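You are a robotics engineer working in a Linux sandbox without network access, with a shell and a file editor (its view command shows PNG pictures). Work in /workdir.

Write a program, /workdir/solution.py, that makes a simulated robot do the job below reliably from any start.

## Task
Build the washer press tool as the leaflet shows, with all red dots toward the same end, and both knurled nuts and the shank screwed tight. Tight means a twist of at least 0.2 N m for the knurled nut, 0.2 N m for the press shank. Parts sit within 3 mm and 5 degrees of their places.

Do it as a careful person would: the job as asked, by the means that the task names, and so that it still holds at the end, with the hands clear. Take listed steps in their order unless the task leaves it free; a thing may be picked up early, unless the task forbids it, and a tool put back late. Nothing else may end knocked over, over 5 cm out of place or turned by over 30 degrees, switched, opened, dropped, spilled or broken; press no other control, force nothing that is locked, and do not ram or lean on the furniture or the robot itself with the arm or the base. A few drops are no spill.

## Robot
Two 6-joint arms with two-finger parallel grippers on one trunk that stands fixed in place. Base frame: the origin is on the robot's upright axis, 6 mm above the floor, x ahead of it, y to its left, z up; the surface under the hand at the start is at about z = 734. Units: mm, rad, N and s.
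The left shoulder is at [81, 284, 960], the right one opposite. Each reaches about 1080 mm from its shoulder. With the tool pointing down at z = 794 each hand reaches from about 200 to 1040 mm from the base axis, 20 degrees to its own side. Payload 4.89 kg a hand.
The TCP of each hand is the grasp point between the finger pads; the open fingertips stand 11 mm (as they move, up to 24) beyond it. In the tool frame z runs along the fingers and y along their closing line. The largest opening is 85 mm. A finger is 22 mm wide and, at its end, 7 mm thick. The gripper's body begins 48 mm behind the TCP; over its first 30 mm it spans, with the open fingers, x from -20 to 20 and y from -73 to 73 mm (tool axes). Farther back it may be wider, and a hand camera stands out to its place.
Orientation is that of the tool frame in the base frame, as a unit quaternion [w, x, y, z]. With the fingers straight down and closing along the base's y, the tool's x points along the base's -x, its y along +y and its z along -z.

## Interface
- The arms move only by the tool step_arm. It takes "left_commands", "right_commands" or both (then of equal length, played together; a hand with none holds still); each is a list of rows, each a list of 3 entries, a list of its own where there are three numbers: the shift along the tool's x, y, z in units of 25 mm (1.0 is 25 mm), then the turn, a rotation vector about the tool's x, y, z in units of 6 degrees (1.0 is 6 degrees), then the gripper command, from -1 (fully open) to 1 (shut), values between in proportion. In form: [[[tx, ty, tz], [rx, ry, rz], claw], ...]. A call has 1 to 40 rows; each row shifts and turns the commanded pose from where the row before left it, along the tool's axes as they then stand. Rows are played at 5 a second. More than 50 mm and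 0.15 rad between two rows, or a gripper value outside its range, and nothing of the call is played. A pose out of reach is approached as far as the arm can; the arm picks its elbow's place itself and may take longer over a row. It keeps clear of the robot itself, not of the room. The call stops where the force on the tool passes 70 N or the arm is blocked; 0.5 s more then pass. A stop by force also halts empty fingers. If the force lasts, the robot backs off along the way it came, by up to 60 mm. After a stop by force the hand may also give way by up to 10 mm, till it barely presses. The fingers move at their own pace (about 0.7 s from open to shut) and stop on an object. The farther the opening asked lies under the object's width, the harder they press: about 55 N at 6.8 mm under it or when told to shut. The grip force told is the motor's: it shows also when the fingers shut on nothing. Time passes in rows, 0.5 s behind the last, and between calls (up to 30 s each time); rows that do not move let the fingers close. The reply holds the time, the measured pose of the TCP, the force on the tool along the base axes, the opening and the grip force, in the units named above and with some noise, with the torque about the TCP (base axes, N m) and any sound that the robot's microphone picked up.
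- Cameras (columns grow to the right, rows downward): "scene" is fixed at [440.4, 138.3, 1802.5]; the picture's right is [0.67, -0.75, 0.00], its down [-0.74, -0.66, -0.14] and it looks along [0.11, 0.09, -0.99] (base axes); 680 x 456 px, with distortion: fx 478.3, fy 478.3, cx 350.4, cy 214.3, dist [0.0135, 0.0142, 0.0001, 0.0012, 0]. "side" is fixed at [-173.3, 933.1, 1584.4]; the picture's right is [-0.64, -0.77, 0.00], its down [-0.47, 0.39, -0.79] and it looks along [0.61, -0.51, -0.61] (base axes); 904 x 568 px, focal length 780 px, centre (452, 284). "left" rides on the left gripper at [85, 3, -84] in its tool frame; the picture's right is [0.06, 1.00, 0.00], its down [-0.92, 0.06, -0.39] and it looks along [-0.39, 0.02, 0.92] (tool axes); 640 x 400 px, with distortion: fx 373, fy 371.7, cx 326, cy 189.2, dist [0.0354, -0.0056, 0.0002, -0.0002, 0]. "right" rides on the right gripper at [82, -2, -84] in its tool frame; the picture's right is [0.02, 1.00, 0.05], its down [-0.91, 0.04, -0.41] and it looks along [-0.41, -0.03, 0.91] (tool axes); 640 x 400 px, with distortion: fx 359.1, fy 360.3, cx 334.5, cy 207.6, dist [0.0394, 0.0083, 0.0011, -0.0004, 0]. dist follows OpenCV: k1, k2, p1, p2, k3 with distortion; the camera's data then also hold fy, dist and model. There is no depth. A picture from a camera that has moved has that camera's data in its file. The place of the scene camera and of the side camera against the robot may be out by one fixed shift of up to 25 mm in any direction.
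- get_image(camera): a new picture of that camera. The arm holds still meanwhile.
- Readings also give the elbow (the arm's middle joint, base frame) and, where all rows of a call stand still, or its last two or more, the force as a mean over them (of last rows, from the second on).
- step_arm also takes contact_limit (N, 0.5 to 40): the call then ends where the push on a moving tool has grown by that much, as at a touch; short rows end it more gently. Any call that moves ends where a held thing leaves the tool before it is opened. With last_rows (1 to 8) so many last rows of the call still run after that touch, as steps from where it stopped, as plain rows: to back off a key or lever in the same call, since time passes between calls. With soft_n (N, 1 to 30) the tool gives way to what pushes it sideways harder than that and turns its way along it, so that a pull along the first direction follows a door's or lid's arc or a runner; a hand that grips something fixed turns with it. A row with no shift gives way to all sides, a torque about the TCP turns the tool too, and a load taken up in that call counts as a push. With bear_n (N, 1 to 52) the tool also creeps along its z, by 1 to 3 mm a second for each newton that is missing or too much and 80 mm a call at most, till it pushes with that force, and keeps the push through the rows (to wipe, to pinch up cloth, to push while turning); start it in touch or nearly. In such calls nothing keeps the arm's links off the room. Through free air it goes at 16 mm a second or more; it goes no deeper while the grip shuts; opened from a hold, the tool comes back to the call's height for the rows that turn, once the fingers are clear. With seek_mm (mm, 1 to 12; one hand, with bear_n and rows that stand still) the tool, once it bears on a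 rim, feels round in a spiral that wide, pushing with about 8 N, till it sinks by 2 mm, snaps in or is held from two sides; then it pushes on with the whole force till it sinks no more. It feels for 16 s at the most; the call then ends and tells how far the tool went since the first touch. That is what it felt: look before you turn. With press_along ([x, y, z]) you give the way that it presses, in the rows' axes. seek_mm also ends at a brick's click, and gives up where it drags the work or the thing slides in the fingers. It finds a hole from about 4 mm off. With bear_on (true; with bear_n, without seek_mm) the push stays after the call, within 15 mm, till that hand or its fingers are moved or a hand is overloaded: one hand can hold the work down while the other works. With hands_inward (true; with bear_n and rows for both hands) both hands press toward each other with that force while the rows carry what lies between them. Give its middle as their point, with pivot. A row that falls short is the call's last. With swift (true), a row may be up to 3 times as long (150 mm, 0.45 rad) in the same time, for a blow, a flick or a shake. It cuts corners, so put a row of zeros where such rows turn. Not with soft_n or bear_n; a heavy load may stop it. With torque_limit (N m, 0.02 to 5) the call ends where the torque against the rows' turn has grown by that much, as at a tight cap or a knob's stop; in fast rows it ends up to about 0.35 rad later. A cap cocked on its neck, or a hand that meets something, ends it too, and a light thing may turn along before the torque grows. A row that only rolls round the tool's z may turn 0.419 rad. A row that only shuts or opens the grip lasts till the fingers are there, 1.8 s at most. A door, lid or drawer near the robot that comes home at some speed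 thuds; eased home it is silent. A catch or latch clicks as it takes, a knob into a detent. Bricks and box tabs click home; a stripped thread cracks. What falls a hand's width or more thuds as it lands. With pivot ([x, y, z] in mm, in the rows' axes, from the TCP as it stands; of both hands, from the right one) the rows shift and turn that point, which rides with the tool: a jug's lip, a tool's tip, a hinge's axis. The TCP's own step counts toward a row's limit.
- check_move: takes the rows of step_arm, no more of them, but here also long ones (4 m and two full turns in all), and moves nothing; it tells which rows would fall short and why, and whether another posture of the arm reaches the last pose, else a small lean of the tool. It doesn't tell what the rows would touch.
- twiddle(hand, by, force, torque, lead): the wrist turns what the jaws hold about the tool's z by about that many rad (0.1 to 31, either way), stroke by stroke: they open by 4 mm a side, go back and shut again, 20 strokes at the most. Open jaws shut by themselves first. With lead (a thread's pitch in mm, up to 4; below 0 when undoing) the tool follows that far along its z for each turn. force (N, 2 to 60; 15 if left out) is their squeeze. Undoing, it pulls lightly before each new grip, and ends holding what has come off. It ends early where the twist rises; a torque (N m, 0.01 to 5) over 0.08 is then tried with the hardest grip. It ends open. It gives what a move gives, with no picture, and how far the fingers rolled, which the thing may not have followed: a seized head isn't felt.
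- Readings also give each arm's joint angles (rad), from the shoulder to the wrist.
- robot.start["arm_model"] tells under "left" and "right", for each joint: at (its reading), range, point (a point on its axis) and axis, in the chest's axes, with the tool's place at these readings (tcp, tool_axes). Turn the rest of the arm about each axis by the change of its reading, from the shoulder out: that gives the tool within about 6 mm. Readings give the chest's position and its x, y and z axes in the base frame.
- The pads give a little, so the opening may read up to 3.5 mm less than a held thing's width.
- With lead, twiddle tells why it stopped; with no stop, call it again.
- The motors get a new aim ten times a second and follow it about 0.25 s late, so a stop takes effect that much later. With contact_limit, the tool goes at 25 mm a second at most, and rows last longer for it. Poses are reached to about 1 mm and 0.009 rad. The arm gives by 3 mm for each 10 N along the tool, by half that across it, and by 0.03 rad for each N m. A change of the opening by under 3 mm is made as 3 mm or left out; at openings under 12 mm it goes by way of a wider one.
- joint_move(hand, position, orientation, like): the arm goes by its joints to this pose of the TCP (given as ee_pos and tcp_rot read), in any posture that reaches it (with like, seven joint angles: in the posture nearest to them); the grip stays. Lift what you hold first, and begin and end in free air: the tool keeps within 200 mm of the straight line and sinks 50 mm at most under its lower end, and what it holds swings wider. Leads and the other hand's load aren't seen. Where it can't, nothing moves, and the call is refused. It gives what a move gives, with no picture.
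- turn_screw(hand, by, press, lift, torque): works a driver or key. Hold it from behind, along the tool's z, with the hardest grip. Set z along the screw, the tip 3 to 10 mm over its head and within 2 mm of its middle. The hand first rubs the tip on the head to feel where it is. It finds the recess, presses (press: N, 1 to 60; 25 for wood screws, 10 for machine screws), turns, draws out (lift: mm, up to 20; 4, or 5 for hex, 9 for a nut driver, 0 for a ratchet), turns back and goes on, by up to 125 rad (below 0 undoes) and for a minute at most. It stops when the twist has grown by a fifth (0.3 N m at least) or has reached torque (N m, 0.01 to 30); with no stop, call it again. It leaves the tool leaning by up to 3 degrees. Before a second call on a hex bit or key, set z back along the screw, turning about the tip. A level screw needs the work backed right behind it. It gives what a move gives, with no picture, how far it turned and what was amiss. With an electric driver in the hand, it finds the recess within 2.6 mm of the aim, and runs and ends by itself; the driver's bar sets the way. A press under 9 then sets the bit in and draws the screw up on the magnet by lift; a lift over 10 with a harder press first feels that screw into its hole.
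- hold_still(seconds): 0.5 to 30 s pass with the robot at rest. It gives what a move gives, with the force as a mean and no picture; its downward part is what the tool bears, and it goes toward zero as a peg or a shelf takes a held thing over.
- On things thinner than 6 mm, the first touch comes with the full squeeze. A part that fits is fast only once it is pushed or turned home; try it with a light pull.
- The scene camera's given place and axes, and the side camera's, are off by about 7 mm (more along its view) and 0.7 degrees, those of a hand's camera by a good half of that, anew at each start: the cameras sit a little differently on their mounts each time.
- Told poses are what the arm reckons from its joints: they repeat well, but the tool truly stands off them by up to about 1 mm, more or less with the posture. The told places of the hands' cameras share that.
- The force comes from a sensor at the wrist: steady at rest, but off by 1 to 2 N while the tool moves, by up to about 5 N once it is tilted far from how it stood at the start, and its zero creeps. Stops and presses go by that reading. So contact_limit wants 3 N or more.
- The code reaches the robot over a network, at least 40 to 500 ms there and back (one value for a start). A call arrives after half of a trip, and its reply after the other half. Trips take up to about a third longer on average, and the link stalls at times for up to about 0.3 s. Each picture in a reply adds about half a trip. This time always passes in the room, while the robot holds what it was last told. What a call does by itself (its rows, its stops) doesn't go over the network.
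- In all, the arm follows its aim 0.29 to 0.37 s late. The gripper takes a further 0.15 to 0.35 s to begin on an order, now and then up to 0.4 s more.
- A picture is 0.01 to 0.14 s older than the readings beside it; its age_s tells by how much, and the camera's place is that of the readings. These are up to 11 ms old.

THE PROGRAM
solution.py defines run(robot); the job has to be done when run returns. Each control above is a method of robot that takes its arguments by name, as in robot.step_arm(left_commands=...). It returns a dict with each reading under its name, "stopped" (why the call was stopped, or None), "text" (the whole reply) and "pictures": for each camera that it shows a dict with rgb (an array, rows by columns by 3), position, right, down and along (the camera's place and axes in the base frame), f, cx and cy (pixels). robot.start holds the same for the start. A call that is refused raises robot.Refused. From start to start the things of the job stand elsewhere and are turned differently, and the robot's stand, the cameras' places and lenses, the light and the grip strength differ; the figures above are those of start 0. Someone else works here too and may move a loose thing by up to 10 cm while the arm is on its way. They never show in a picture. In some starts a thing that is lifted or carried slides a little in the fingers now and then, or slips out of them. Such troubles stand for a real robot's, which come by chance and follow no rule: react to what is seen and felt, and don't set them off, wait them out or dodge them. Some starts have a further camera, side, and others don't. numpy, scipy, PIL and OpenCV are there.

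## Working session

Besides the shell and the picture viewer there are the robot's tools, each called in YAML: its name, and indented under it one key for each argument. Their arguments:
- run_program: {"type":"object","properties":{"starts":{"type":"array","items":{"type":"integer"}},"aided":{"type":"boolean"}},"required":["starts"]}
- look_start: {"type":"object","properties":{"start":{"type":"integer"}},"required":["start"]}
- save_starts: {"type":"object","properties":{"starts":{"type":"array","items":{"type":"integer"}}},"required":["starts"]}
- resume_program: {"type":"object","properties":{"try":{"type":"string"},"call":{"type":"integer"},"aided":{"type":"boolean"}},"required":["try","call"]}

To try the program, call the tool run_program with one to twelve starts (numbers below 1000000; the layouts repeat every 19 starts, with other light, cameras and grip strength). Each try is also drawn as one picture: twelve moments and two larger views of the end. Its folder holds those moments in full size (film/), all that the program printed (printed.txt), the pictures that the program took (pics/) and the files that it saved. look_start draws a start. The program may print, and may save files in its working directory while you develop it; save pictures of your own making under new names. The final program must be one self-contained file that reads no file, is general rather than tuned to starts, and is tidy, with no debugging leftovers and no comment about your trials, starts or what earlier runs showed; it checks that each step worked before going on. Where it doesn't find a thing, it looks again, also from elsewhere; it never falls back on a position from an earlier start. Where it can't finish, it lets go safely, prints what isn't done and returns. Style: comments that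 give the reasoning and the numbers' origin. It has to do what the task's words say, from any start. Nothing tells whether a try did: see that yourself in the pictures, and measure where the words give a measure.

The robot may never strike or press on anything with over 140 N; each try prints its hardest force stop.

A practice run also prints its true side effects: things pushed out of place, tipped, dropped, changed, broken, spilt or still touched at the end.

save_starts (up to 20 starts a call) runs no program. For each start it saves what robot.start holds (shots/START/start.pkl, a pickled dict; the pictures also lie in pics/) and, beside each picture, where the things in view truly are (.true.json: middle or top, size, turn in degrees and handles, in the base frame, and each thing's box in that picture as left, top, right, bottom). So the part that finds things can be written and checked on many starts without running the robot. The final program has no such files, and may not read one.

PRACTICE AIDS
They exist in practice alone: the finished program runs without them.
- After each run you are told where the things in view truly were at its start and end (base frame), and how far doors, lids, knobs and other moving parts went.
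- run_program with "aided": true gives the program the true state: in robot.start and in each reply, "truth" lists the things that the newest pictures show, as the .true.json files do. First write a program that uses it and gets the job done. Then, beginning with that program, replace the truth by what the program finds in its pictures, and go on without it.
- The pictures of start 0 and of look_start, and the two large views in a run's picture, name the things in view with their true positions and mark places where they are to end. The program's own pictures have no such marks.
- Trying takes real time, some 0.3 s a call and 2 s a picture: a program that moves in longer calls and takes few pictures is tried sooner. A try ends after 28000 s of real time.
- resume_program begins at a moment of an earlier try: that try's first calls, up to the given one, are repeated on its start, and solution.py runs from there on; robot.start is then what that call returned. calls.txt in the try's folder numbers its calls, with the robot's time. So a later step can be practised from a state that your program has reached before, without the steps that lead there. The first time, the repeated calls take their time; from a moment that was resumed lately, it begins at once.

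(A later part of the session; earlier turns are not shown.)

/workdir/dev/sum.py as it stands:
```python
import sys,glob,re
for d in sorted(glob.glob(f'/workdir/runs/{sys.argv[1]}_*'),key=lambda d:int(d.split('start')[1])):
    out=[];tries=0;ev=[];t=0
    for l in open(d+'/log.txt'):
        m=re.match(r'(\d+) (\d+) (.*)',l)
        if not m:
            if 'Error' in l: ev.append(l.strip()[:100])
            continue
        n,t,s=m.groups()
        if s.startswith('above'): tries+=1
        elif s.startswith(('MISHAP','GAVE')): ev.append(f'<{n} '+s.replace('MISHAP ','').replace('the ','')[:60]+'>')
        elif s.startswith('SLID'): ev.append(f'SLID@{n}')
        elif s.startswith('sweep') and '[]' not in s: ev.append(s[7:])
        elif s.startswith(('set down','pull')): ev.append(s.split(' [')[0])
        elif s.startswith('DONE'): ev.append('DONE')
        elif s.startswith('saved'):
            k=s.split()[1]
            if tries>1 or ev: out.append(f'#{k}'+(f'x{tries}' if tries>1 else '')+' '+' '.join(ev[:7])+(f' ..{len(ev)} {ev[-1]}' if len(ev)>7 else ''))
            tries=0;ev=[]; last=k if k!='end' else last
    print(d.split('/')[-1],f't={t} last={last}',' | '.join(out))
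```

run_program:
  starts: [0,1,3,4,5,6,8,11,12,17]

```text
start 0: the program ran to its end; ended at 2901 s after 976 calls; force stops 0; side effects: none; picture: runs/013_start0/film.png
truly, at the start (base frame, mm): press tool bolster middle [648.0, 178.0, 765.0], turned -94.0 degrees; die plate middle [569.0, 524.0, 762.0], turned -43.0 degrees; stripper plate middle [653.0, 446.0, 760.0], turned 50.0 degrees; punch plate middle [712.0, 583.0, 763.0], turned 131.0 degrees; backing plate middle [442.0, 466.0, 754.0], turned 137.0 degrees; locating dowel middle [592.0, -17.0, 770.0], turned -148.0 degrees; small die ring middle [569.0, -4.0, 753.0], turned 141.0 degrees; strip guide middle [604.0, 401.0, 759.0], turned -43.0 degrees; guide pillar middle [795.0, 27.0, 803.0], turned 144.0 degrees; urethane spring middle [547.0, 209.0, 765.0], turned 67.0 degrees; small punch middle [732.0, -125.0, 778.0], turned 85.0 degrees; locating dowel middle [578.0, -43.0, 770.0], turned 171.0 degrees; large die ring middle [532.0, 75.0, 741.0], turned -24.0 degrees; strip guide middle [571.0, 366.0, 759.0], turned -43.0 degrees; guide pillar middle [804.0, -13.0, 803.0], turned -23.0 degrees; urethane spring middle [746.0, -34.0, 777.0], turned -145.0 degrees
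truly, at the end (base frame, mm): press tool bolster middle [728.0, 206.0, 765.0], turned -110.0 degrees; die plate middle [728.0, 206.0, 764.0], turned -110.0 degrees; stripper plate middle [728.0, 207.0, 784.0], turned -110.0 degrees; punch plate middle [712.0, 583.0, 763.0], turned 131.0 degrees; backing plate middle [442.0, 466.0, 754.0], turned 137.0 degrees; locating dowel middle [720.0, 245.0, 768.0], turned -137.0 degrees; small die ring middle [734.0, 224.0, 764.0], turned 175.0 degrees; strip guide middle [708.0, 213.0, 775.0], turned -110.0 degrees; guide pillar middle [795.0, 27.0, 803.0], turned 144.0 degrees; urethane spring middle [547.0, 209.0, 765.0], turned 67.0 degrees; small punch middle [732.0, -125.0, 778.0], turned 85.0 degrees; locating dowel middle [736.0, 167.0, 768.0], turned 161.0 degrees; large die ring middle [722.0, 189.0, 764.0], turned -23.0 degrees; strip guide middle [747.0, 200.0, 775.0], turned -110.0 degrees; guide pillar middle [804.0, -13.0, 803.0], turned -23.0 degrees; urethane spring middle [746.0, -34.0, 777.0], turned -145.0 degrees
look(s); w = _S['job'].world
  File "solution.py", line 1136, in look
    return View(self.robot.get_image(camera=self.side)["pictures"][self.side], self.camera, [self.hand])
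                ~~~~~~~~~~~~~~~~~~~~^^^^^^^^^^^^^^^^^^
  File "solution.py", line 1898, in call
    if _S['t'] > CAP: raise RuntimeError('time cap')
                      ^^^^^^^^^^^^^^^^^^^^^^^^^^^^^^
RuntimeError: time cap

start 1: the program ran to its end; ended at 2055 s after 908 calls; force stops 0; side effects: none; picture: runs/013_start1/film.png
truly, at the start (base frame, mm): press tool bolster middle [802.0, 0.0, 776.0], turned -72.0 degrees; die plate middle [798.0, 336.0, 771.0], turned -54.0 degrees; stripper plate middle [749.0, 234.0, 769.0], turned -120.0 degrees; punch plate middle [878.0, 259.0, 778.0], turned -105.0 degrees; backing plate middle [728.0, 419.0, 765.0], turned 105.0 degrees; locating dowel middle [682.0, -235.0, 781.0], turned -103.0 degrees; small die ring middle [630.0, -64.0, 752.0], turned -152.0 degrees; strip guide middle [689.0, 274.0, 768.0], turned -120.0 degrees; guide pillar middle [906.0, -247.0, 814.0], turned 33.0 degrees; urethane spring middle [783.0, -217.0, 788.0], turned 148.0 degrees; small punch middle [839.0, -413.0, 789.0], turned 93.0 degrees; locating dowel middle [684.0, -288.0, 781.0], turned -178.0 degrees; large die ring middle [941.0, -235.0, 764.0], turned 173.0 degrees; strip guide middle [645.0, 300.0, 768.0], turned -120.0 degrees; guide pillar middle [891.0, -296.0, 814.0], turned -37.0 degrees; urethane spring middle [819.0, -319.0, 788.0], turned 8.0 degrees
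truly, at the end (base frame, mm): press tool bolster middle [802.0, 0.0, 776.0], turned -71.0 degrees; die plate middle [802.0, 0.0, 774.0], turned -71.0 degrees; stripper plate middle [802.0, 0.0, 795.0], turned -71.0 degrees; punch plate middle [922.0, 467.0, 767.0], turned 16.0 degrees; backing plate middle [728.0, 419.0, 765.0], turned 105.0 degrees; locating dowel middle [772.0, 25.0, 781.0], turned -73.0 degrees; small die ring middle [797.0, 17.0, 774.0], turned -150.0 degrees; strip guide middle [782.0, -7.0, 786.0], turned 109.0 degrees; guide pillar middle [781.0, 62.0, 805.0], turned 62.0 degrees; urethane spring middle [781.0, 62.0, 798.0], turned 137.0 degrees; small punch middle [839.0, -413.0, 789.0], turned 93.0 degrees; locating dowel middle [833.0, -26.0, 779.0], turned -160.0 degrees; large die ring middle [808.0, -18.0, 774.0], turned -169.0 degrees; strip guide middle [821.0, 7.0, 786.0], turned 109.0 degrees; guide pillar middle [824.0, -63.0, 805.0], turned -18.0 degrees; urethane spring middle [824.0, -62.0, 798.0], turned 17.0 degrees
gave up the bolster is no longer in sight

start 3: the program ran to its end; ended at 1001 s after 402 calls; force stops 0; side effects: none; picture: runs/013_start3/film.png
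truly, at the start (base frame, mm): press tool bolster middle [691.0, 71.0, 761.0], turned -87.0 degrees; die plate middle [593.0, 351.0, 758.0], turned -84.0 degrees; stripper plate middle [604.0, 240.0, 756.0], turned -84.0 degrees; punch plate middle [720.0, 310.0, 764.0], turned 116.0 degrees; backing plate middle [541.0, 448.0, 739.0], turned 7.0 degrees; locating dowel middle [587.0, -205.0, 765.0], turned 171.0 degrees; small die ring middle [856.0, -128.0, 738.0], turned 123.0 degrees; strip guide middle [535.0, 238.0, 755.0], turned -84.0 degrees; guide pillar middle [755.0, -185.0, 796.0], turned -145.0 degrees; urethane spring middle [818.0, -75.0, 761.0], turned -78.0 degrees; small punch middle [759.0, -313.0, 773.0], turned -125.0 degrees; locating dowel middle [575.0, -261.0, 765.0], turned 145.0 degrees; large die ring middle [881.0, -275.0, 738.0], turned -12.0 degrees; strip guide middle [485.0, 233.0, 755.0], turned -84.0 degrees; guide pillar middle [805.0, -228.0, 796.0], turned 162.0 degrees; urethane spring middle [730.0, -236.0, 772.0], turned 169.0 degrees
truly, at the end (base frame, mm): press tool bolster middle [690.0, 71.0, 761.0], turned -88.0 degrees; die plate middle [690.0, 71.0, 760.0], turned -88.0 degrees; stripper plate middle [691.0, 71.0, 779.0], turned -88.0 degrees; punch plate middle [720.0, 310.0, 764.0], turned 116.0 degrees; backing plate middle [541.0, 448.0, 739.0], turned 7.0 degrees; locating dowel middle [711.0, 40.0, 764.0], turned -167.0 degrees; small die ring middle [689.0, 88.0, 760.0], turned 126.0 degrees; strip guide middle [671.0, 70.0, 770.0], turned -88.0 degrees; guide pillar middle [755.0, -185.0, 796.0], turned -145.0 degrees; urethane spring middle [818.0, -75.0, 761.0], turned -78.0 degrees; small punch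 middle [759.0, -313.0, 773.0], turned -125.0 degrees; locating dowel middle [670.0, 102.0, 764.0], turned 177.0 degrees; large die ring middle [691.0, 53.0, 760.0], turned -12.0 degrees; guide pillar middle [805.0, -228.0, 796.0], turned 162.0 degrees; urethane spring middle [730.0, -236.0, 772.0], turned 169.0 degrees; large punch middle [625.0, -340.0, 773.0], turned -171.0 degrees
gave up the fingers can't get at the nut

start 4: the program ran to its end; ended at 2910 s after 957 calls; force stops 0; side effects: press nut0 is still touched; picture: runs/013_start4/film.png
truly, at the start (base frame, mm): press tool bolster middle [740.0, 65.0, 762.0], turned -57.0 degrees; die plate middle [711.0, 315.0, 757.0], turned -109.0 degrees; stripper plate middle [701.0, 422.0, 755.0], turned 169.0 degrees; punch plate middle [595.0, 535.0, 753.0], turned 177.0 degrees; backing plate middle [567.0, 130.0, 739.0], turned 93.0 degrees; locating dowel middle [645.0, -128.0, 767.0], turned 127.0 degrees; small die ring middle [918.0, -83.0, 738.0], turned 88.0 degrees; strip guide middle [625.0, 316.0, 754.0], turned -86.0 degrees; guide pillar middle [823.0, -110.0, 800.0], turned 60.0 degrees; urethane spring middle [938.0, -214.0, 761.0], turned -34.0 degrees; small punch middle [795.0, -257.0, 775.0], turned 78.0 degrees; locating dowel middle [622.0, -199.0, 767.0], turned 91.0 degrees; large die ring middle [592.0, -35.0, 738.0], turned -169.0 degrees; strip guide middle [574.0, 312.0, 754.0], turned -86.0 degrees; guide pillar middle [860.0, -167.0, 800.0], turned -87.0 degrees; urethane spring middle [790.0, -197.0, 774.0], turned -62.0 degrees
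truly, at the end (base frame, mm): press tool bolster middle [803.0, 80.0, 762.0], turned -114.0 degrees; die plate middle [803.0, 81.0, 760.0], turned -114.0 degrees; stripper plate middle [803.0, 80.0, 781.0], turned -114.0 degrees; punch plate middle [595.0, 535.0, 753.0], turned 177.0 degrees; backing plate middle [567.0, 130.0, 739.0], turned 93.0 degrees; locating dowel middle [798.0, 120.0, 765.0], turned 84.0 degrees; small die ring middle [810.0, 97.0, 760.0], turned 63.0 degrees; strip guide middle [784.0, 89.0, 772.0], turned -114.0 degrees; guide pillar middle [823.0, -110.0, 800.0], turned 60.0 degrees; urethane spring middle [938.0, -214.0, 761.0], turned -34.0 degrees; small punch middle [795.0, -257.0, 775.0], turned 78.0 degrees; locating dowel middle [807.0, 41.0, 765.0], turned 57.0 degrees; large die ring middle [795.0, 64.0, 760.0], turned 140.0 degrees; strip guide middle [821.0, 72.0, 772.0], turned -114.0 degrees; guide pillar middle [860.0, -167.0, 800.0], turned -87.0 degrees; urethane spring middle [790.0, -197.0, 774.0], turned -62.0 degrees
, step), contact_limit=limit))
                ~~~~~~~~~^^^^^^^^^^^^^^^^^^^^^^^^^^^^^^^^^^^^^^^^^^^^^^^^^^^^^^
  File "solution.py", line 1072, in play
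    reply = self.robot.step_arm(**{self.side + "_commands": rows}, **options)
  File "solution.py", line 1898, in call
    if _S['t'] > CAP: raise RuntimeError('time cap')
                      ^^^^^^^^^^^^^^^^^^^^^^^^^^^^^^
RuntimeError: time cap

start 5: the program ran to its end; ended at 2039 s after 737 calls; force stops 0; side effects: none; picture: runs/013_start5/film.png
truly, at the start (base frame, mm): press tool bolster middle [755.0, -32.0, 773.0], turned -83.0 degrees; die plate middle [767.0, 340.0, 769.0], turned -34.0 degrees; stripper plate middle [770.0, 228.0, 767.0], turned -94.0 degrees; punch plate middle [897.0, 330.0, 775.0], turned 56.0 degrees; backing plate middle [589.0, 377.0, 751.0], turned -92.0 degrees; locating dowel middle [566.0, -197.0, 777.0], turned -147.0 degrees; small die ring middle [572.0, -438.0, 750.0], turned -177.0 degrees; strip guide middle [700.0, 238.0, 766.0], turned -94.0 degrees; guide pillar middle [777.0, -194.0, 808.0], turned -164.0 degrees; urethane spring middle [641.0, -398.0, 772.0], turned -53.0 degrees; small punch middle [683.0, -357.0, 785.0], turned 61.0 degrees; locating dowel middle [572.0, -228.0, 777.0], turned 164.0 degrees; large die ring middle [605.0, -294.0, 761.0], turned 82.0 degrees; strip guide middle [650.0, 241.0, 766.0], turned -94.0 degrees; guide pillar middle [779.0, -276.0, 808.0], turned 29.0 degrees; urethane spring middle [693.0, -280.0, 784.0], turned -102.0 degrees
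truly, at the end (base frame, mm): press tool bolster middle [754.0, -34.0, 773.0], turned -84.0 degrees; die plate middle [754.0, -34.0, 771.0], turned -84.0 degrees; stripper plate middle [754.0, -34.0, 790.0], turned -84.0 degrees; punch plate middle [754.0, -34.0, 843.0], turned -82.0 degrees; backing plate middle [754.0, -34.0, 847.0], turned -82.0 degrees; locating dowel middle [776.0, -64.0, 775.0], turned -131.0 degrees; small die ring middle [752.0, -17.0, 771.0], turned -158.0 degrees; strip guide middle [734.0, -36.0, 782.0], turned -84.0 degrees; guide pillar middle [746.0, 27.0, 800.0], turned -151.0 degrees; urethane spring middle [746.0, 27.0, 793.0], turned -58.0 degrees; small punch middle [752.0, -17.0, 817.0], turned -172.0 degrees; locating dowel middle [731.0, -4.0, 775.0], turned -180.0 degrees; large die ring middle [755.0, -52.0, 771.0], turned 113.0 degrees; strip guide middle [773.0, -32.0, 782.0], turned -84.0 degrees; guide pillar middle [761.0, -96.0, 800.0], turned 51.0 degrees; urethane spring middle [761.0, -96.0, 793.0], turned -114.0 degrees
done

start 6: the program ran to its end; ended at 2103 s after 901 calls; force stops 1, the hardest at 72 N; side effects: none; picture: runs/013_start6/film.png
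truly, at the start (base frame, mm): press tool bolster middle [694.0, -106.0, 771.0], turned -77.0 degrees; die plate middle [738.0, 210.0, 766.0], turned -12.0 degrees; stripper plate middle [738.0, 97.0, 764.0], turned -94.0 degrees; punch plate middle [872.0, 75.0, 770.0], turned 87.0 degrees; backing plate middle [634.0, 222.0, 759.0], turned -117.0 degrees; locating dowel middle [540.0, -273.0, 775.0], turned 40.0 degrees; small die ring middle [634.0, -321.0, 759.0], turned -26.0 degrees; strip guide middle [668.0, 108.0, 763.0], turned -119.0 degrees; guide pillar middle [725.0, -354.0, 808.0], turned -12.0 degrees; urethane spring middle [778.0, -447.0, 770.0], turned 75.0 degrees; small punch middle [609.0, -500.0, 784.0], turned 136.0 degrees; locating dowel middle [498.0, -332.0, 775.0], turned 179.0 degrees; large die ring middle [534.0, -243.0, 746.0], turned 151.0 degrees; strip guide middle [619.0, 111.0, 763.0], turned -94.0 degrees; guide pillar middle [710.0, -416.0, 808.0], turned 147.0 degrees; urethane spring middle [634.0, -385.0, 783.0], turned 141.0 degrees
truly, at the end (base frame, mm): press tool bolster middle [703.0, -107.0, 771.0], turned -113.0 degrees; die plate middle [703.0, -106.0, 769.0], turned -113.0 degrees; stripper plate middle [703.0, -107.0, 790.0], turned -113.0 degrees; punch plate middle [703.0, -107.0, 846.0], turned -112.0 degrees; backing plate middle [703.0, -107.0, 851.0], turned -111.0 degrees; locating dowel middle [708.0, -146.0, 773.0], turned 18.0 degrees; small die ring middle [710.0, -89.0, 769.0], turned -92.0 degrees; strip guide middle [721.0, -115.0, 780.0], turned -113.0 degrees; guide pillar middle [728.0, -46.0, 800.0], turned 0.0 degrees; urethane spring middle [728.0, -46.0, 793.0], turned 141.0 degrees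; small punch middle [710.0, -90.0, 819.0], turned 136.0 degrees; locating dowel middle [697.0, -67.0, 773.0], turned 167.0 degrees; large die ring middle [695.0, -123.0, 769.0], turned 51.0 degrees; strip guide middle [683.0, -99.0, 780.0], turned -113.0 degrees; guide pillar middle [678.0, -168.0, 800.0], turned 157.0 degrees; urethane spring middle [678.0, -168.0, 793.0], turned 108.0 degrees
done

start 8: the program ran to its end; ended at 692 s after 325 calls; force stops 0; side effects: none; picture: runs/013_start8/film.png
truly, at the start (base frame, mm): press tool bolster middle [885.0, 30.0, 778.0], turned -85.0 degrees; die plate middle [852.0, 413.0, 774.0], turned -85.0 degrees; stripper plate middle [877.0, 290.0, 772.0], turned -100.0 degrees; punch plate middle [971.0, 434.0, 781.0], turned 171.0 degrees; backing plate middle [700.0, 149.0, 754.0], turned -149.0 degrees; locating dowel middle [720.0, -184.0, 782.0], turned 44.0 degrees; small die ring middle [935.0, -380.0, 753.0], turned -4.0 degrees; strip guide middle [790.0, 294.0, 771.0], turned -85.0 degrees; guide pillar middle [918.0, -170.0, 815.0], turned 47.0 degrees; urethane spring middle [742.0, -73.0, 777.0], turned 152.0 degrees; small punch middle [860.0, -296.0, 790.0], turned -95.0 degrees; locating dowel middle [728.0, -236.0, 782.0], turned 37.0 degrees; large die ring middle [698.0, -236.0, 766.0], turned 95.0 degrees; strip guide middle [738.0, 290.0, 771.0], turned -85.0 degrees; guide pillar middle [913.0, -206.0, 815.0], turned -123.0 degrees; urethane spring middle [841.0, -227.0, 789.0], turned 93.0 degrees
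truly, at the end (base frame, mm): press tool bolster middle [855.0, 39.0, 778.0], turned -100.0 degrees; die plate middle [855.0, 39.0, 776.0], turned -100.0 degrees; stripper plate middle [877.0, 290.0, 772.0], turned -100.0 degrees; punch plate middle [971.0, 434.0, 781.0], turned 171.0 degrees; backing plate middle [700.0, 149.0, 754.0], turned -149.0 degrees; locating dowel middle [869.0, 2.0, 780.0], turned 53.0 degrees; small die ring middle [858.0, 57.0, 776.0], turned 1.0 degrees; strip guide middle [790.0, 294.0, 771.0], turned -85.0 degrees; guide pillar middle [918.0, -170.0, 815.0], turned 47.0 degrees; urethane spring middle [742.0, -73.0, 777.0], turned 152.0 degrees; small punch middle [860.0, -296.0, 790.0], turned -95.0 degrees; locating dowel middle [840.0, 76.0, 780.0], turned 67.0 degrees; large die ring middle [851.0, 21.0, 776.0], turned 97.0 degrees; strip guide middle [738.0, 290.0, 771.0], turned -85.0 degrees; guide pillar middle [913.0, -206.0, 815.0], turned -123.0 degrees; urethane spring middle [841.0, -227.0, 789.0], turned 93.0 degrees
gave up the fingers can't get at the small ring

start 11: the program ran to its end; ended at 1618 s after 652 calls; force stops 0; side effects: none; picture: runs/013_start11/film.png
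truly, at the start (base frame, mm): press tool bolster middle [662.0, -76.0, 781.0], turned -106.0 degrees; die plate middle [667.0, 223.0, 775.0], turned -105.0 degrees; stripper plate middle [640.0, 119.0, 773.0], turned -105.0 degrees; punch plate middle [819.0, 195.0, 772.0], turned -96.0 degrees; backing plate middle [535.0, -22.0, 758.0], turned 24.0 degrees; locating dowel middle [479.0, -364.0, 786.0], turned -142.0 degrees; small die ring middle [686.0, -263.0, 757.0], turned -57.0 degrees; strip guide middle [574.0, 130.0, 772.0], turned 90.0 degrees; guide pillar middle [704.0, -357.0, 819.0], turned 100.0 degrees; urethane spring middle [837.0, -42.0, 780.0], turned 129.0 degrees; small punch middle [612.0, -518.0, 794.0], turned -113.0 degrees; locating dowel middle [465.0, -397.0, 786.0], turned 107.0 degrees; large die ring middle [811.0, -512.0, 757.0], turned 99.0 degrees; strip guide middle [529.0, 137.0, 772.0], turned -90.0 degrees; guide pillar middle [706.0, -421.0, 819.0], turned -65.0 degrees; urethane spring middle [657.0, -412.0, 793.0], turned -91.0 degrees
truly, at the end (base frame, mm): press tool bolster middle [663.0, -77.0, 781.0], turned -105.0 degrees; die plate middle [663.0, -77.0, 779.0], turned -105.0 degrees; stripper plate middle [663.0, -77.0, 800.0], turned -106.0 degrees; punch plate middle [663.0, -77.0, 857.0], turned -104.0 degrees; backing plate middle [663.0, -77.0, 861.0], turned -104.0 degrees; locating dowel middle [674.0, -115.0, 784.0], turned -118.0 degrees; small die ring middle [668.0, -59.0, 779.0], turned -68.0 degrees; strip guide middle [643.0, -71.0, 791.0], turned 74.0 degrees; guide pillar middle [680.0, -13.0, 811.0], turned 142.0 degrees; urethane spring middle [680.0, -13.0, 803.0], turned 173.0 degrees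; small punch middle [668.0, -59.0, 829.0], turned -14.0 degrees; locating dowel middle [652.0, -38.0, 784.0], turned 151.0 degrees; large die ring middle [658.0, -95.0, 779.0], turned 102.0 degrees; strip guide middle [683.0, -82.0, 791.0], turned -106.0 degrees; guide pillar middle [646.0, -141.0, 811.0], turned -38.0 degrees; urethane spring middle [646.0, -141.0, 803.0], turned -114.0 degrees
done

start 12: the program ran to its end; ended at 1643 s after 639 calls; force stops 0; side effects: none; picture: runs/013_start12/film.png
truly, at the start (base frame, mm): press tool bolster middle [712.0, 147.0, 765.0], turned -70.0 degrees; die plate middle [696.0, 478.0, 763.0], turned -82.0 degrees; stripper plate middle [712.0, 362.0, 762.0], turned -82.0 degrees; punch plate middle [869.0, 493.0, 763.0], turned -108.0 degrees; backing plate middle [571.0, 216.0, 744.0], turned 31.0 degrees; locating dowel middle [619.0, -66.0, 769.0], turned -111.0 degrees; small die ring middle [566.0, -34.0, 743.0], turned -178.0 degrees; strip guide middle [640.0, 358.0, 761.0], turned -82.0 degrees; guide pillar middle [789.0, -40.0, 799.0], turned 104.0 degrees; urethane spring middle [625.0, -310.0, 764.0], turned 111.0 degrees; small punch middle [773.0, -217.0, 777.0], turned 99.0 degrees; locating dowel middle [634.0, -138.0, 769.0], turned -135.0 degrees; large die ring middle [607.0, 126.0, 743.0], turned 82.0 degrees; strip guide middle [589.0, 351.0, 761.0], turned -82.0 degrees; guide pillar middle [807.0, -90.0, 799.0], turned -19.0 degrees; urethane spring middle [761.0, -125.0, 776.0], turned 106.0 degrees
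truly, at the end (base frame, mm): press tool bolster middle [702.0, 150.0, 765.0], turned -64.0 degrees; die plate middle [702.0, 150.0, 763.0], turned -64.0 degrees; stripper plate middle [702.0, 150.0, 782.0], turned -64.0 degrees; punch plate middle [869.0, 493.0, 763.0], turned -108.0 degrees; backing plate middle [571.0, 216.0, 744.0], turned 31.0 degrees; locating dowel middle [732.0, 130.0, 767.0], turned -95.0 degrees; small die ring middle [694.0, 165.0, 763.0], turned -178.0 degrees; strip guide middle [685.0, 142.0, 774.0], turned -64.0 degrees; guide pillar middle [789.0, -40.0, 799.0], turned 104.0 degrees; urethane spring middle [625.0, -310.0, 764.0], turned 111.0 degrees; small punch middle [773.0, -217.0, 777.0], turned 99.0 degrees; locating dowel middle [671.0, 169.0, 767.0], turned -109.0 degrees; large die ring middle [709.0, 134.0, 763.0], turned 72.0 degrees; strip guide middle [719.0, 158.0, 774.0], turned -64.0 degrees; guide pillar middle [807.0, -90.0, 799.0], turned -19.0 degrees; urethane spring middle [761.0, -125.0, 776.0], turned 106.0 degrees
gave up the nut did not come along

start 17: the program ran to its end; ended at 515 s after 266 calls; force stops 0; side effects: none; picture: runs/013_start17/film.png
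truly, at the start (base frame, mm): press tool bolster middle [859.0, -46.0, 777.0], turned -65.0 degrees; die plate middle [878.0, 282.0, 772.0], turned -84.0 degrees; stripper plate middle [891.0, 164.0, 770.0], turned -84.0 degrees; punch plate middle [1041.0, 317.0, 767.0], turned 114.0 degrees; backing plate middle [710.0, -21.0, 753.0], turned -142.0 degrees; locating dowel middle [686.0, -229.0, 781.0], turned -11.0 degrees; small die ring middle [686.0, -144.0, 752.0], turned 28.0 degrees; strip guide middle [824.0, 162.0, 769.0], turned -84.0 degrees; guide pillar middle [911.0, -281.0, 814.0], turned 31.0 degrees; urethane spring middle [719.0, -196.0, 776.0], turned -103.0 degrees; small punch middle [813.0, -436.0, 789.0], turned 99.0 degrees; locating dowel middle [689.0, -292.0, 781.0], turned -98.0 degrees; large die ring middle [622.0, -412.0, 752.0], turned 40.0 degrees; strip guide middle [777.0, 158.0, 769.0], turned -84.0 degrees; guide pillar middle [903.0, -316.0, 814.0], turned 166.0 degrees; urethane spring middle [834.0, -359.0, 788.0], turned -30.0 degrees
truly, at the end (base frame, mm): press tool bolster middle [841.0, -54.0, 777.0], turned -65.0 degrees; die plate middle [878.0, 282.0, 772.0], turned -84.0 degrees; stripper plate middle [955.0, 55.0, 750.0], turned -15.0 degrees; punch plate middle [1041.0, 317.0, 767.0], turned 114.0 degrees; backing plate middle [710.0, -21.0, 753.0], turned -142.0 degrees; locating dowel middle [874.0, -76.0, 779.0], turned -6.0 degrees; small die ring middle [686.0, -144.0, 752.0], turned 28.0 degrees; strip guide middle [824.0, 162.0, 769.0], turned -84.0 degrees; guide pillar middle [911.0, -281.0, 814.0], turned 31.0 degrees; urethane spring middle [719.0, -196.0, 776.0], turned -103.0 degrees; small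 punch middle [813.0, -436.0, 789.0], turned 99.0 degrees; locating dowel middle [706.0, 70.0, 749.0], turned -64.0 degrees; large die ring middle [622.0, -412.0, 752.0], turned 40.0 degrees; strip guide middle [777.0, 158.0, 769.0], turned -84.0 degrees; guide pillar middle [903.0, -316.0, 814.0], turned 166.0 degrees; urethane spring middle [834.0, -359.0, 788.0], turned -30.0 degrees
gave up the fingers can't get at the dowel
```

```bash
cd /workdir; python3 dev/sum.py 013
```

```text
013_start0 t=2901 last=7 #endx65 SLID@380 <387 nut did not go into its seat> set down nut <467 nut did not go into its seat> set down nut SLID@542 <542 nut sits askew in fingers> ..24 RuntimeError: time cap
013_start1 t=2055 last=13 #3 set down pillar | #end <530 bolster is no longer in sight> set down punch plate <563 bolster is no longer in sight> set down punch plate <598 bolster is no longer in sight> set down punch plate <631 bolster is no longer in sight> ..25 set down punch plate
013_start3 t=1000 last=8 #s missing ['nut'] | #1x2 SLID@148 | #8 set down nut | #end <401 fingers can't get at nut> <401 fingers can't get at nut> <401 fingers can't get at nut> <401 fingers can't get at nut> <401 fingers can't get at nut> <401 fingers can't get at nut> <401 fingers can't get at nut> ..13 <401 GAVE UP fingers can't get at nut>
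013_start4 t=2910 last=7 #endx59 SLID@354 <354 nut sits askew in fingers> SLID@417 SLID@424 SLID@424 <424 nut sits askew in fingers> SLID@427 ..27 RuntimeError: time cap
013_start5 t=2039 last=18 #3 <198 large ring did not come along> | #7 <338 stripper plate did not come along> SLID@366 | #9x2 <418 right hand did not arrive: stopped in row 6 (right hand): he> | #16 <628 right hand did not arrive: stopped in row 10 (right hand): h> | #18 set down shank | #end DONE
013_start6 t=2103 last=18 #9 <392 fingers closed to 14 mm, which is not nut's width> <397 nut is no longer where it was> | #16x12 <647 small punch is not in its seat> SLID@680 <701 small punch is not in its seat> | #18 set down shank set down shank | #end DONE
013_start8 t=692 last=3 #0 pull | #2 SLID@203 | #3 <227 large ring has moved> <232 large ring is no longer where it was> | #end <295 small ring is not in its seat> <312 small ring is no longer where it was> <324 fingers can't get at small ring> <324 fingers can't get at small ring> <324 fingers can't get at small ring> <324 fingers can't get at small ring> <324 fingers can't get at small ring> ..13 <324 GAVE UP fingers can't get at small ring>
013_start11 t=1618 last=18 #8x2  | #18 set down shank | #end DONE
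013_start12 t=1643 last=8 #end <391 nut did not run down its thread> <392 left hand did not arrive: stopped in row 3 (left hand): held> <416 nut did not come along> <440 nut did not come along> <464 nut did not come along> <488 nut did not come along> <512 nut did not come along> ..13 <638 GAVE UP nut did not come along>
013_start17 t=515 last=0 #0x2 pull SLID@121 <142 dowel is not in its seat> | #end SLID@202 SLID@202 set down dowel <211 dowel is no longer where it was> set down stripper plate <248 dowel is no longer where it was> <264 fingers can't get at dowel> ..15 <264 GAVE UP fingers can't get at dowel>
```

```bash
cd /workdir
for d in runs/013_*; do echo $d $(stat -c %y $d/solution.py $d/state_s.pkl $d/state_7.pkl $d/state_end.pkl $d/calls.txt $d/film.png 2>/dev/null | cut -c12-16); done; ls -la --time-style=full-iso runs/013_start11/pics | awk '{print $7,$9}' | sed -n '4~40p'; du -sh runs; df -h . | tail -1
```

```text
runs/013_start0 05:35 05:39 05:47 11:23 00:00 00:00
runs/013_start1 05:33 05:37 05:46 06:23 00:00 00:00
runs/013_start11 05:34 05:39 05:46 06:27 00:00 00:00
runs/013_start12 05:34 05:38 05:48 06:35 00:00 00:00
runs/013_start17 05:33 05:36 05:43 00:00 00:00
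runs/013_start3 05:34 05:39 05:48 06:03 00:00 00:00
runs/013_start4 05:33 05:38 05:45 09:52 00:00 00:00
runs/013_start5 05:33 05:38 05:51 06:50 00:00 00:00
runs/013_start6 05:34 05:40 05:48 07:04 00:00 00:00
runs/013_start8 05:34 05:38 05:46 00:00 00:00
00:00:00.000000000 000_left.json
00:00:00.000000000 046_right.json
00:00:00.000000000 095_left.json
00:00:00.000000000 196_right.json
00:00:00.000000000 280_right.json
00:00:00.000000000 359_right.json
00:00:00.000000000 448_right.json
00:00:00.000000000 521_right.json
00:00:00.000000000 597_right.json
00:00:00.000000000 675_left.json
1.8G	runs
/dev/vda        252G  3.5G   78G   5% /
```

```bash
cd /workdir && awk '$1>=325' runs/013_start11/log.txt | grep -v -E "last look|gripped|saved| measure " | cut -c1-190
```

```text
325 594 bolster [ 0.03 -0.06  0.02] 0.01 0.75
325 594 SEATED stripper plate [-0.03 -0.09 -0.07] [ 0.01  0.   -0.15] 0.85
330 609 take nut left cost 0.31 at [ 476.91 -112.98  757.77] tilt 0.0 lean 0.0
338 620 load [ 0.44 -0.08 27.34] [ 0.52 -0.26 -0.  ] 0.54
341 625 load now [-0.01  0.13 -0.35] -0.15 0.58
341 625 bolster [0.79 0.34 0.12] 0.22 0.7
343 628 above [-0.39 -0.23  9.72] entry 6.23 [-0.2  0.7  0.3]
344 630 touch [-0.18 -0.84  8.62]
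345 647   # step_arm {'bear_n': 10, 'seek_mm': 3} | the left tool went since the first touch: [0.1, 0.5, -0.2]
347 648 load now [-0.01  0.48  0.64] -0.12 0.56
347 648 bolster [ 0.2   0.35 -0.19] -0.11 0.74
350 653 above [-0.65 -0.51  8.61] entry 6.23 [-9.1  8.   6. ]
351 655 touch [-0.57 -0.42  8.6 ]
352 660   # step_arm {'bear_n': 10, 'seek_mm': 3} | the left tool went since the first touch: [-0.5, 0.5, -0.1] stopped in row 5 (left hand): it sank and bears again, or is held from two sid
353 726   # twiddle {'hand': 'left', 'by': 31, 'lead': 1.25, 'torque': 0.35} | fingers rolled: 18.326 strokes: 7
353 726 twiddled [0.14 1.51 4.82] [-0.38  0.85] 32.7
354 798   # twiddle {'hand': 'left', 'by': 31, 'lead': 1.25, 'torque': 0.35} | fingers rolled: 14.765 strokes: 7 stopped: the twist at the wrist rose to the torque asked for
354 798 twiddled [-0.12  1.01  2.5 ] [-0.29  0.6 ] 32.7
361 810 bolster [ 0.64 -0.38  0.26] 0.4 0.8
361 810 SEATED nut [-0.31  0.72  0.78] [ 0.01  0.   -0.04] 0.61
365 819 take nut left cost 0.31 at [ 550.4  -112.56  756.36] tilt 0.0 lean 0.0
373 829 load [ 0.6   0.04 26.95] [ 0.09 -0.08  0.  ] 0.51
376 834 load now [ 0.01  0.05 -0.28] 0.1 0.47
376 834 bolster [-0.52  0.15 -0.1 ] 0.03 0.74
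379 839 above [ 0.62  0.4  10.23] entry 6.23 [0.3 0.3 0.3]
380 840 touch [-0.17  0.09  7.13]
381 847   # step_arm {'bear_n': 10, 'seek_mm': 3} | the left tool went since the first touch: [-0.2, 0.1, 0.0] stopped in row 5 (left hand): it sank and bears again, or is held from two side
382 913   # twiddle {'hand': 'left', 'by': 31, 'lead': 1.25, 'torque': 0.35} | fingers rolled: 18.326 strokes: 7
382 913 twiddled [-0.23  1.09  3.53] [0.16 0.44] 33.9
383 985   # twiddle {'hand': 'left', 'by': 31, 'lead': 1.25, 'torque': 0.35} | fingers rolled: 14.765 strokes: 7 stopped: the twist at the wrist rose to the torque asked for
383 985 twiddled [-0.1   0.06  1.13] [-0.1   0.16] 32.7
390 996 bolster [ 0.26 -0.05  0.  ] -0.05 0.79
390 996 SEATED nut [-0.34  0.49  0.61] [ 0.01  0.   -0.05] 0.63
395 1009 take pillar right cost 0.01 at [ 705.74 -421.43  817.58] tilt 0.0 lean 0.0
401 1017 load [  0.84   0.25 112.03] [-0.04 -0.11  0.  ] 0.39
404 1024 load now [-0.18 -0.39 -0.58] -0.25 0.55
404 1024 bolster [-0.12 -0.67  0.  ] -0.13 0.66
407 1028 above [ 0.59  1.13 22.86] entry 18.69 [ 0.3 -0.6 -1.5]
409 1033 end [-0.1   0.62 -1.24] [0.6 0.  2.8]
416 1045 bolster [-0.02 -0.07 -0.22] -0.02 0.72
416 1045 SEATED pillar [ 0.02 -0.07 -0.5 ] [ 0.01  0.   -0.  ] 0.57
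420 1052 take pillar right cost 0.01 at [ 704.41 -357.47  817.41] tilt 0.0 lean 0.0
426 1060 load [ -0.01   1.06 111.9 ] [-0.35  0.1  -0.  ] 0.38
429 1067 load now [ 0.09 -0.5   0.13] 0.13 0.53
429 1067 bolster [-0.79 -0.03  0.35] -0.04 0.71
432 1071 above [ 0.49 -0.11 22.08] entry 18.69 [ 1.1  0.4 -0.8]
434 1076 end [-0.39  0.22 -1.33] [-0.8  1.   0.3]
441 1089 bolster [ 0.06  0.17 -0.02] -0.05 0.71
441 1089 SEATED pillar [-0.12  0.19 -0.87] [0.01 0.   0.03] 0.59
445 1098 take spring right cost 2.04 at [ 656.33 -412.33  791.88] tilt 0.0 lean 0.0
451 1106 load [-0.39 -0.69 67.87] [ 0.05 -0.59 -0.  ] 0.52
454 1112 load now [-0.11  0.39 -0.07] -0.29 0.66
454 1112 bolster [ 0.89 -0.28 -0.4 ] 0.06 0.78
456 1115 above [-0.24 -0.67 99.82] entry 95.55 [0.2 0.  0.4]
458 1124 end [-0.01 -1.07 -0.48] [-1.1 -0.2  3.8]
465 1136 bolster [0.07 0.15 0.02] -0.02 0.83
465 1136 SEATED spring [-0.79  0.15 -0.16] [ 0.01  0.   -0.05] 0.73
469 1145 take spring right cost 2.02 at [836.79 -42.04 779.4 ] tilt 0.0 lean 0.0
475 1154 load [-0.74  0.03 66.96] [-0.42  0.25 -0.  ] 0.57
478 1159 load now [-0.05 -0.03  0.37] -0.13 0.62
478 1159 bolster [-0.97  0.1  -0.03] -0.01 0.73
479 1161 above [ 0.29 -0.3  99.06] entry 95.55 [-0.2 -0.3  0.5]
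481 1170 end [-0.11 -0.79 -0.54] [3.  2.3 0.3]
488 1182 bolster [ 0.12 -0.26  0.24] 0.01 0.81
488 1182 SEATED spring [-0.86 -0.12 -0.29] [0.01 0.   0.01] 0.7
493 1196 take punch plate left cost 5.04 at [819.61 195.76 770.78] tilt 0.0 lean 0.0
501 1207 load [-0.38  0.06 49.73] [-0.19 -0.22 -0.  ] 0.75
504 1213 load now [ 0.09 -0.14  0.61] 0.36 0.66
504 1213 bolster [ 0.58  0.8  -0.16] 0.18 0.73
505 1215 above [-0.18  0.07 36.99] entry 33.23 [ 0.8  0.4 -5.6]
507 1221 end [0.1  0.15 0.09] [-1.5  0.1  3.8]
514 1233 bolster [ 0.22 -0.04 -0.06] 0.0 0.79
514 1233 SEATED punch plate [ 0.36 -0.17  0.06] [0.01 0.   0.12] 0.76
519 1247 take large punch right cost 0.16 at [ 646.64 -240.39  781.14] tilt 0.0 lean 0.0
527 1259 load [ 0.38  0.44 79.06] [ 0.11 -0.38  0.  ] 0.58
530 1265 load now [-0.2  -0.25 -0.11] -0.36 0.68
530 1265 bolster [-0.27 -0.36  0.13] -0.21 0.77
531 1267 above [ 0.01  0.45 60.62] entry 57.12 [-0.4  0.2 -0.3]
533 1274 end [0.42 0.23 2.92] [-1.1  0.6  0. ]
540 1286 bolster [-0.13 -0.22 -0.16] -0.0 0.79
540 1286 SEATED large punch [1.34 1.45 0.4 ] [ 2.81 -2.   -0.01] 0.58
544 1296 take small punch right cost 0.45 at [ 612.67 -518.18  792.94] tilt 0.0 lean 0.0
550 1305 load [-0.89 -0.18 78.96] [-0.06 -0.28 -0.  ] 0.44
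553 1312 load now [0.06 0.01 0.5 ] 0.11 0.55
553 1312 bolster [-0.07 -0.01  0.16] 0.04 0.74
554 1314 above [ 0.03  0.51 60.52] entry 57.12 [-0.3 -0.5  1.1]
556 1320 end [0.22 0.47 3.52] [-0.3  1.4 -0.7]
563 1333 bolster [-0.22  0.09 -0.21] -0.03 0.78
563 1333 SEATED small punch [ 2.15 -1.16  0.44] [-2.25 -3.5  -0.12] 0.56
566 1345 press [ 0.29 -0.49  1.06]
567 1347 press [ 0.19 -0.39  0.86]
568 1350 pressed [ 0.09 -0.39  0.86] [ 1.2 -0.9 52.6]
575 1361 bolster [ 0.16 -0.04  0.08] 0.0 0.79
575 1361 SEATED small punch [ 1.1  -0.84  0.5 ] [-0.59 -3.41 -0.06] 0.59
579 1370 take backing plate right cost 0.33 at [535.47 -22.57 757.08] tilt 0.0 lean 0.0
587 1380 load [-0.66  0.11 24.72] [-0.01  0.28  0.  ] 0.72
590 1388 load now [-0.    0.48  0.12] 0.09 0.68
590 1388 bolster [ 0.26  0.06 -0.13] -0.03 0.73
593 1392 above [ 0.53 -0.29 28.69] entry 24.92 [-0.8 -0.1 -2.6]
595 1398 end [0.22 0.24 0.09] [ 0.8 -0.3  3.1]
602 1411 bolster [-0.16 -0.05  0.42] 0.05 0.81
602 1411 SEATED backing plate [ 0.02  0.07 -0.39] [0.01 0.   0.03] 0.77
607 1428 take shank left cost 8.86 at [ 471.76 -510.29  775.4 ] tilt 91.18 lean 37.5
615 1440 load [-15.53  -0.44  30.5 ] [0.03 0.38 0.07] 0.53
618 1449 load now [ 0.7   0.51 -0.53] 0.31 0.51
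621 1455 set down shank [ 523.52 -236.26  772.6 ] [ 0.34 -0.42  0.71]
628 1468 take shank left cost 0.01 at [ 523.13 -236.01  770.73] tilt 0.0 lean 0.0
636 1479 load [-1.12  0.13 40.42] [-0.66 -0.4  -0.  ] 0.52
639 1485 load now [ 0.   -0.36  0.32] 0.1 0.5
639 1485 bolster [ 0.44  0.37 -0.17] 0.15 0.75
640 1486 above [-0.24 -0.36 12.13] entry 8.31 [ 1.   0.8 -0.8]
641 1489 touch [ 0.2  -0.49  4.43]
642 1498   # step_arm {'bear_n': 10, 'seek_mm': 3} | the left tool went since the first touch: [1.3, -2.3, 0.1] stopped in row 5 (left hand): it sank and bears again, or is held from two sid
643 1564   # twiddle {'hand': 'left', 'by': 31, 'lead': 1.5, 'torque': 0.35} | fingers rolled: 18.5 strokes: 7
643 1564 twiddled [0.32 0.36 0.73] [-0.33  0.44] 38.7
644 1600   # twiddle {'hand': 'left', 'by': 31, 'lead': 1.5, 'torque': 0.35} | fingers rolled: 3.979 strokes: 4 stopped: the twist at the wrist rose to the torque asked for
644 1600 twiddled [-0.25  2.1   0.24] [-0.33  0.39] 38.7
651 1612 bolster [0.13 0.21 0.07] 0.06 0.76
651 1612 SEATED shank [-0.55 -0.03 -0.19] [0.01 0.   0.08] 0.54
651 1612 DONE
```

```bash
cd /workdir && wc -l src/* dev/*.py
```

```text
   190 src/10_math.py
    49 src/20_parts.py
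   249 src/30_view.py
   103 src/35_bench.py
   237 src/40_find.py
   124 src/45_world.py
   186 src/50_arm.py
   156 src/60_plan.py
    71 src/65_move.py
   120 src/70_see.py
   178 src/75_handle.py
   221 src/80_job.py
    23 dev/base0.py
    65 dev/collect.py
     8 dev/ed.py
  1884 dev/lib.py
    11 dev/mont.py
    26 dev/servo.py
    20 dev/sum.py
    23 dev/t1.py
    37 dev/t2.py
    13 dev/t3.py
    15 dev/t4.py
     7 dev/t5.py
     9 dev/t6.py
    17 dev/t7.py
    26 dev/t8.py
    14 dev/t9.py
   103 dev/util.py
    39 dev/wrap.py
    10 dev/x.py
  4234 total
```

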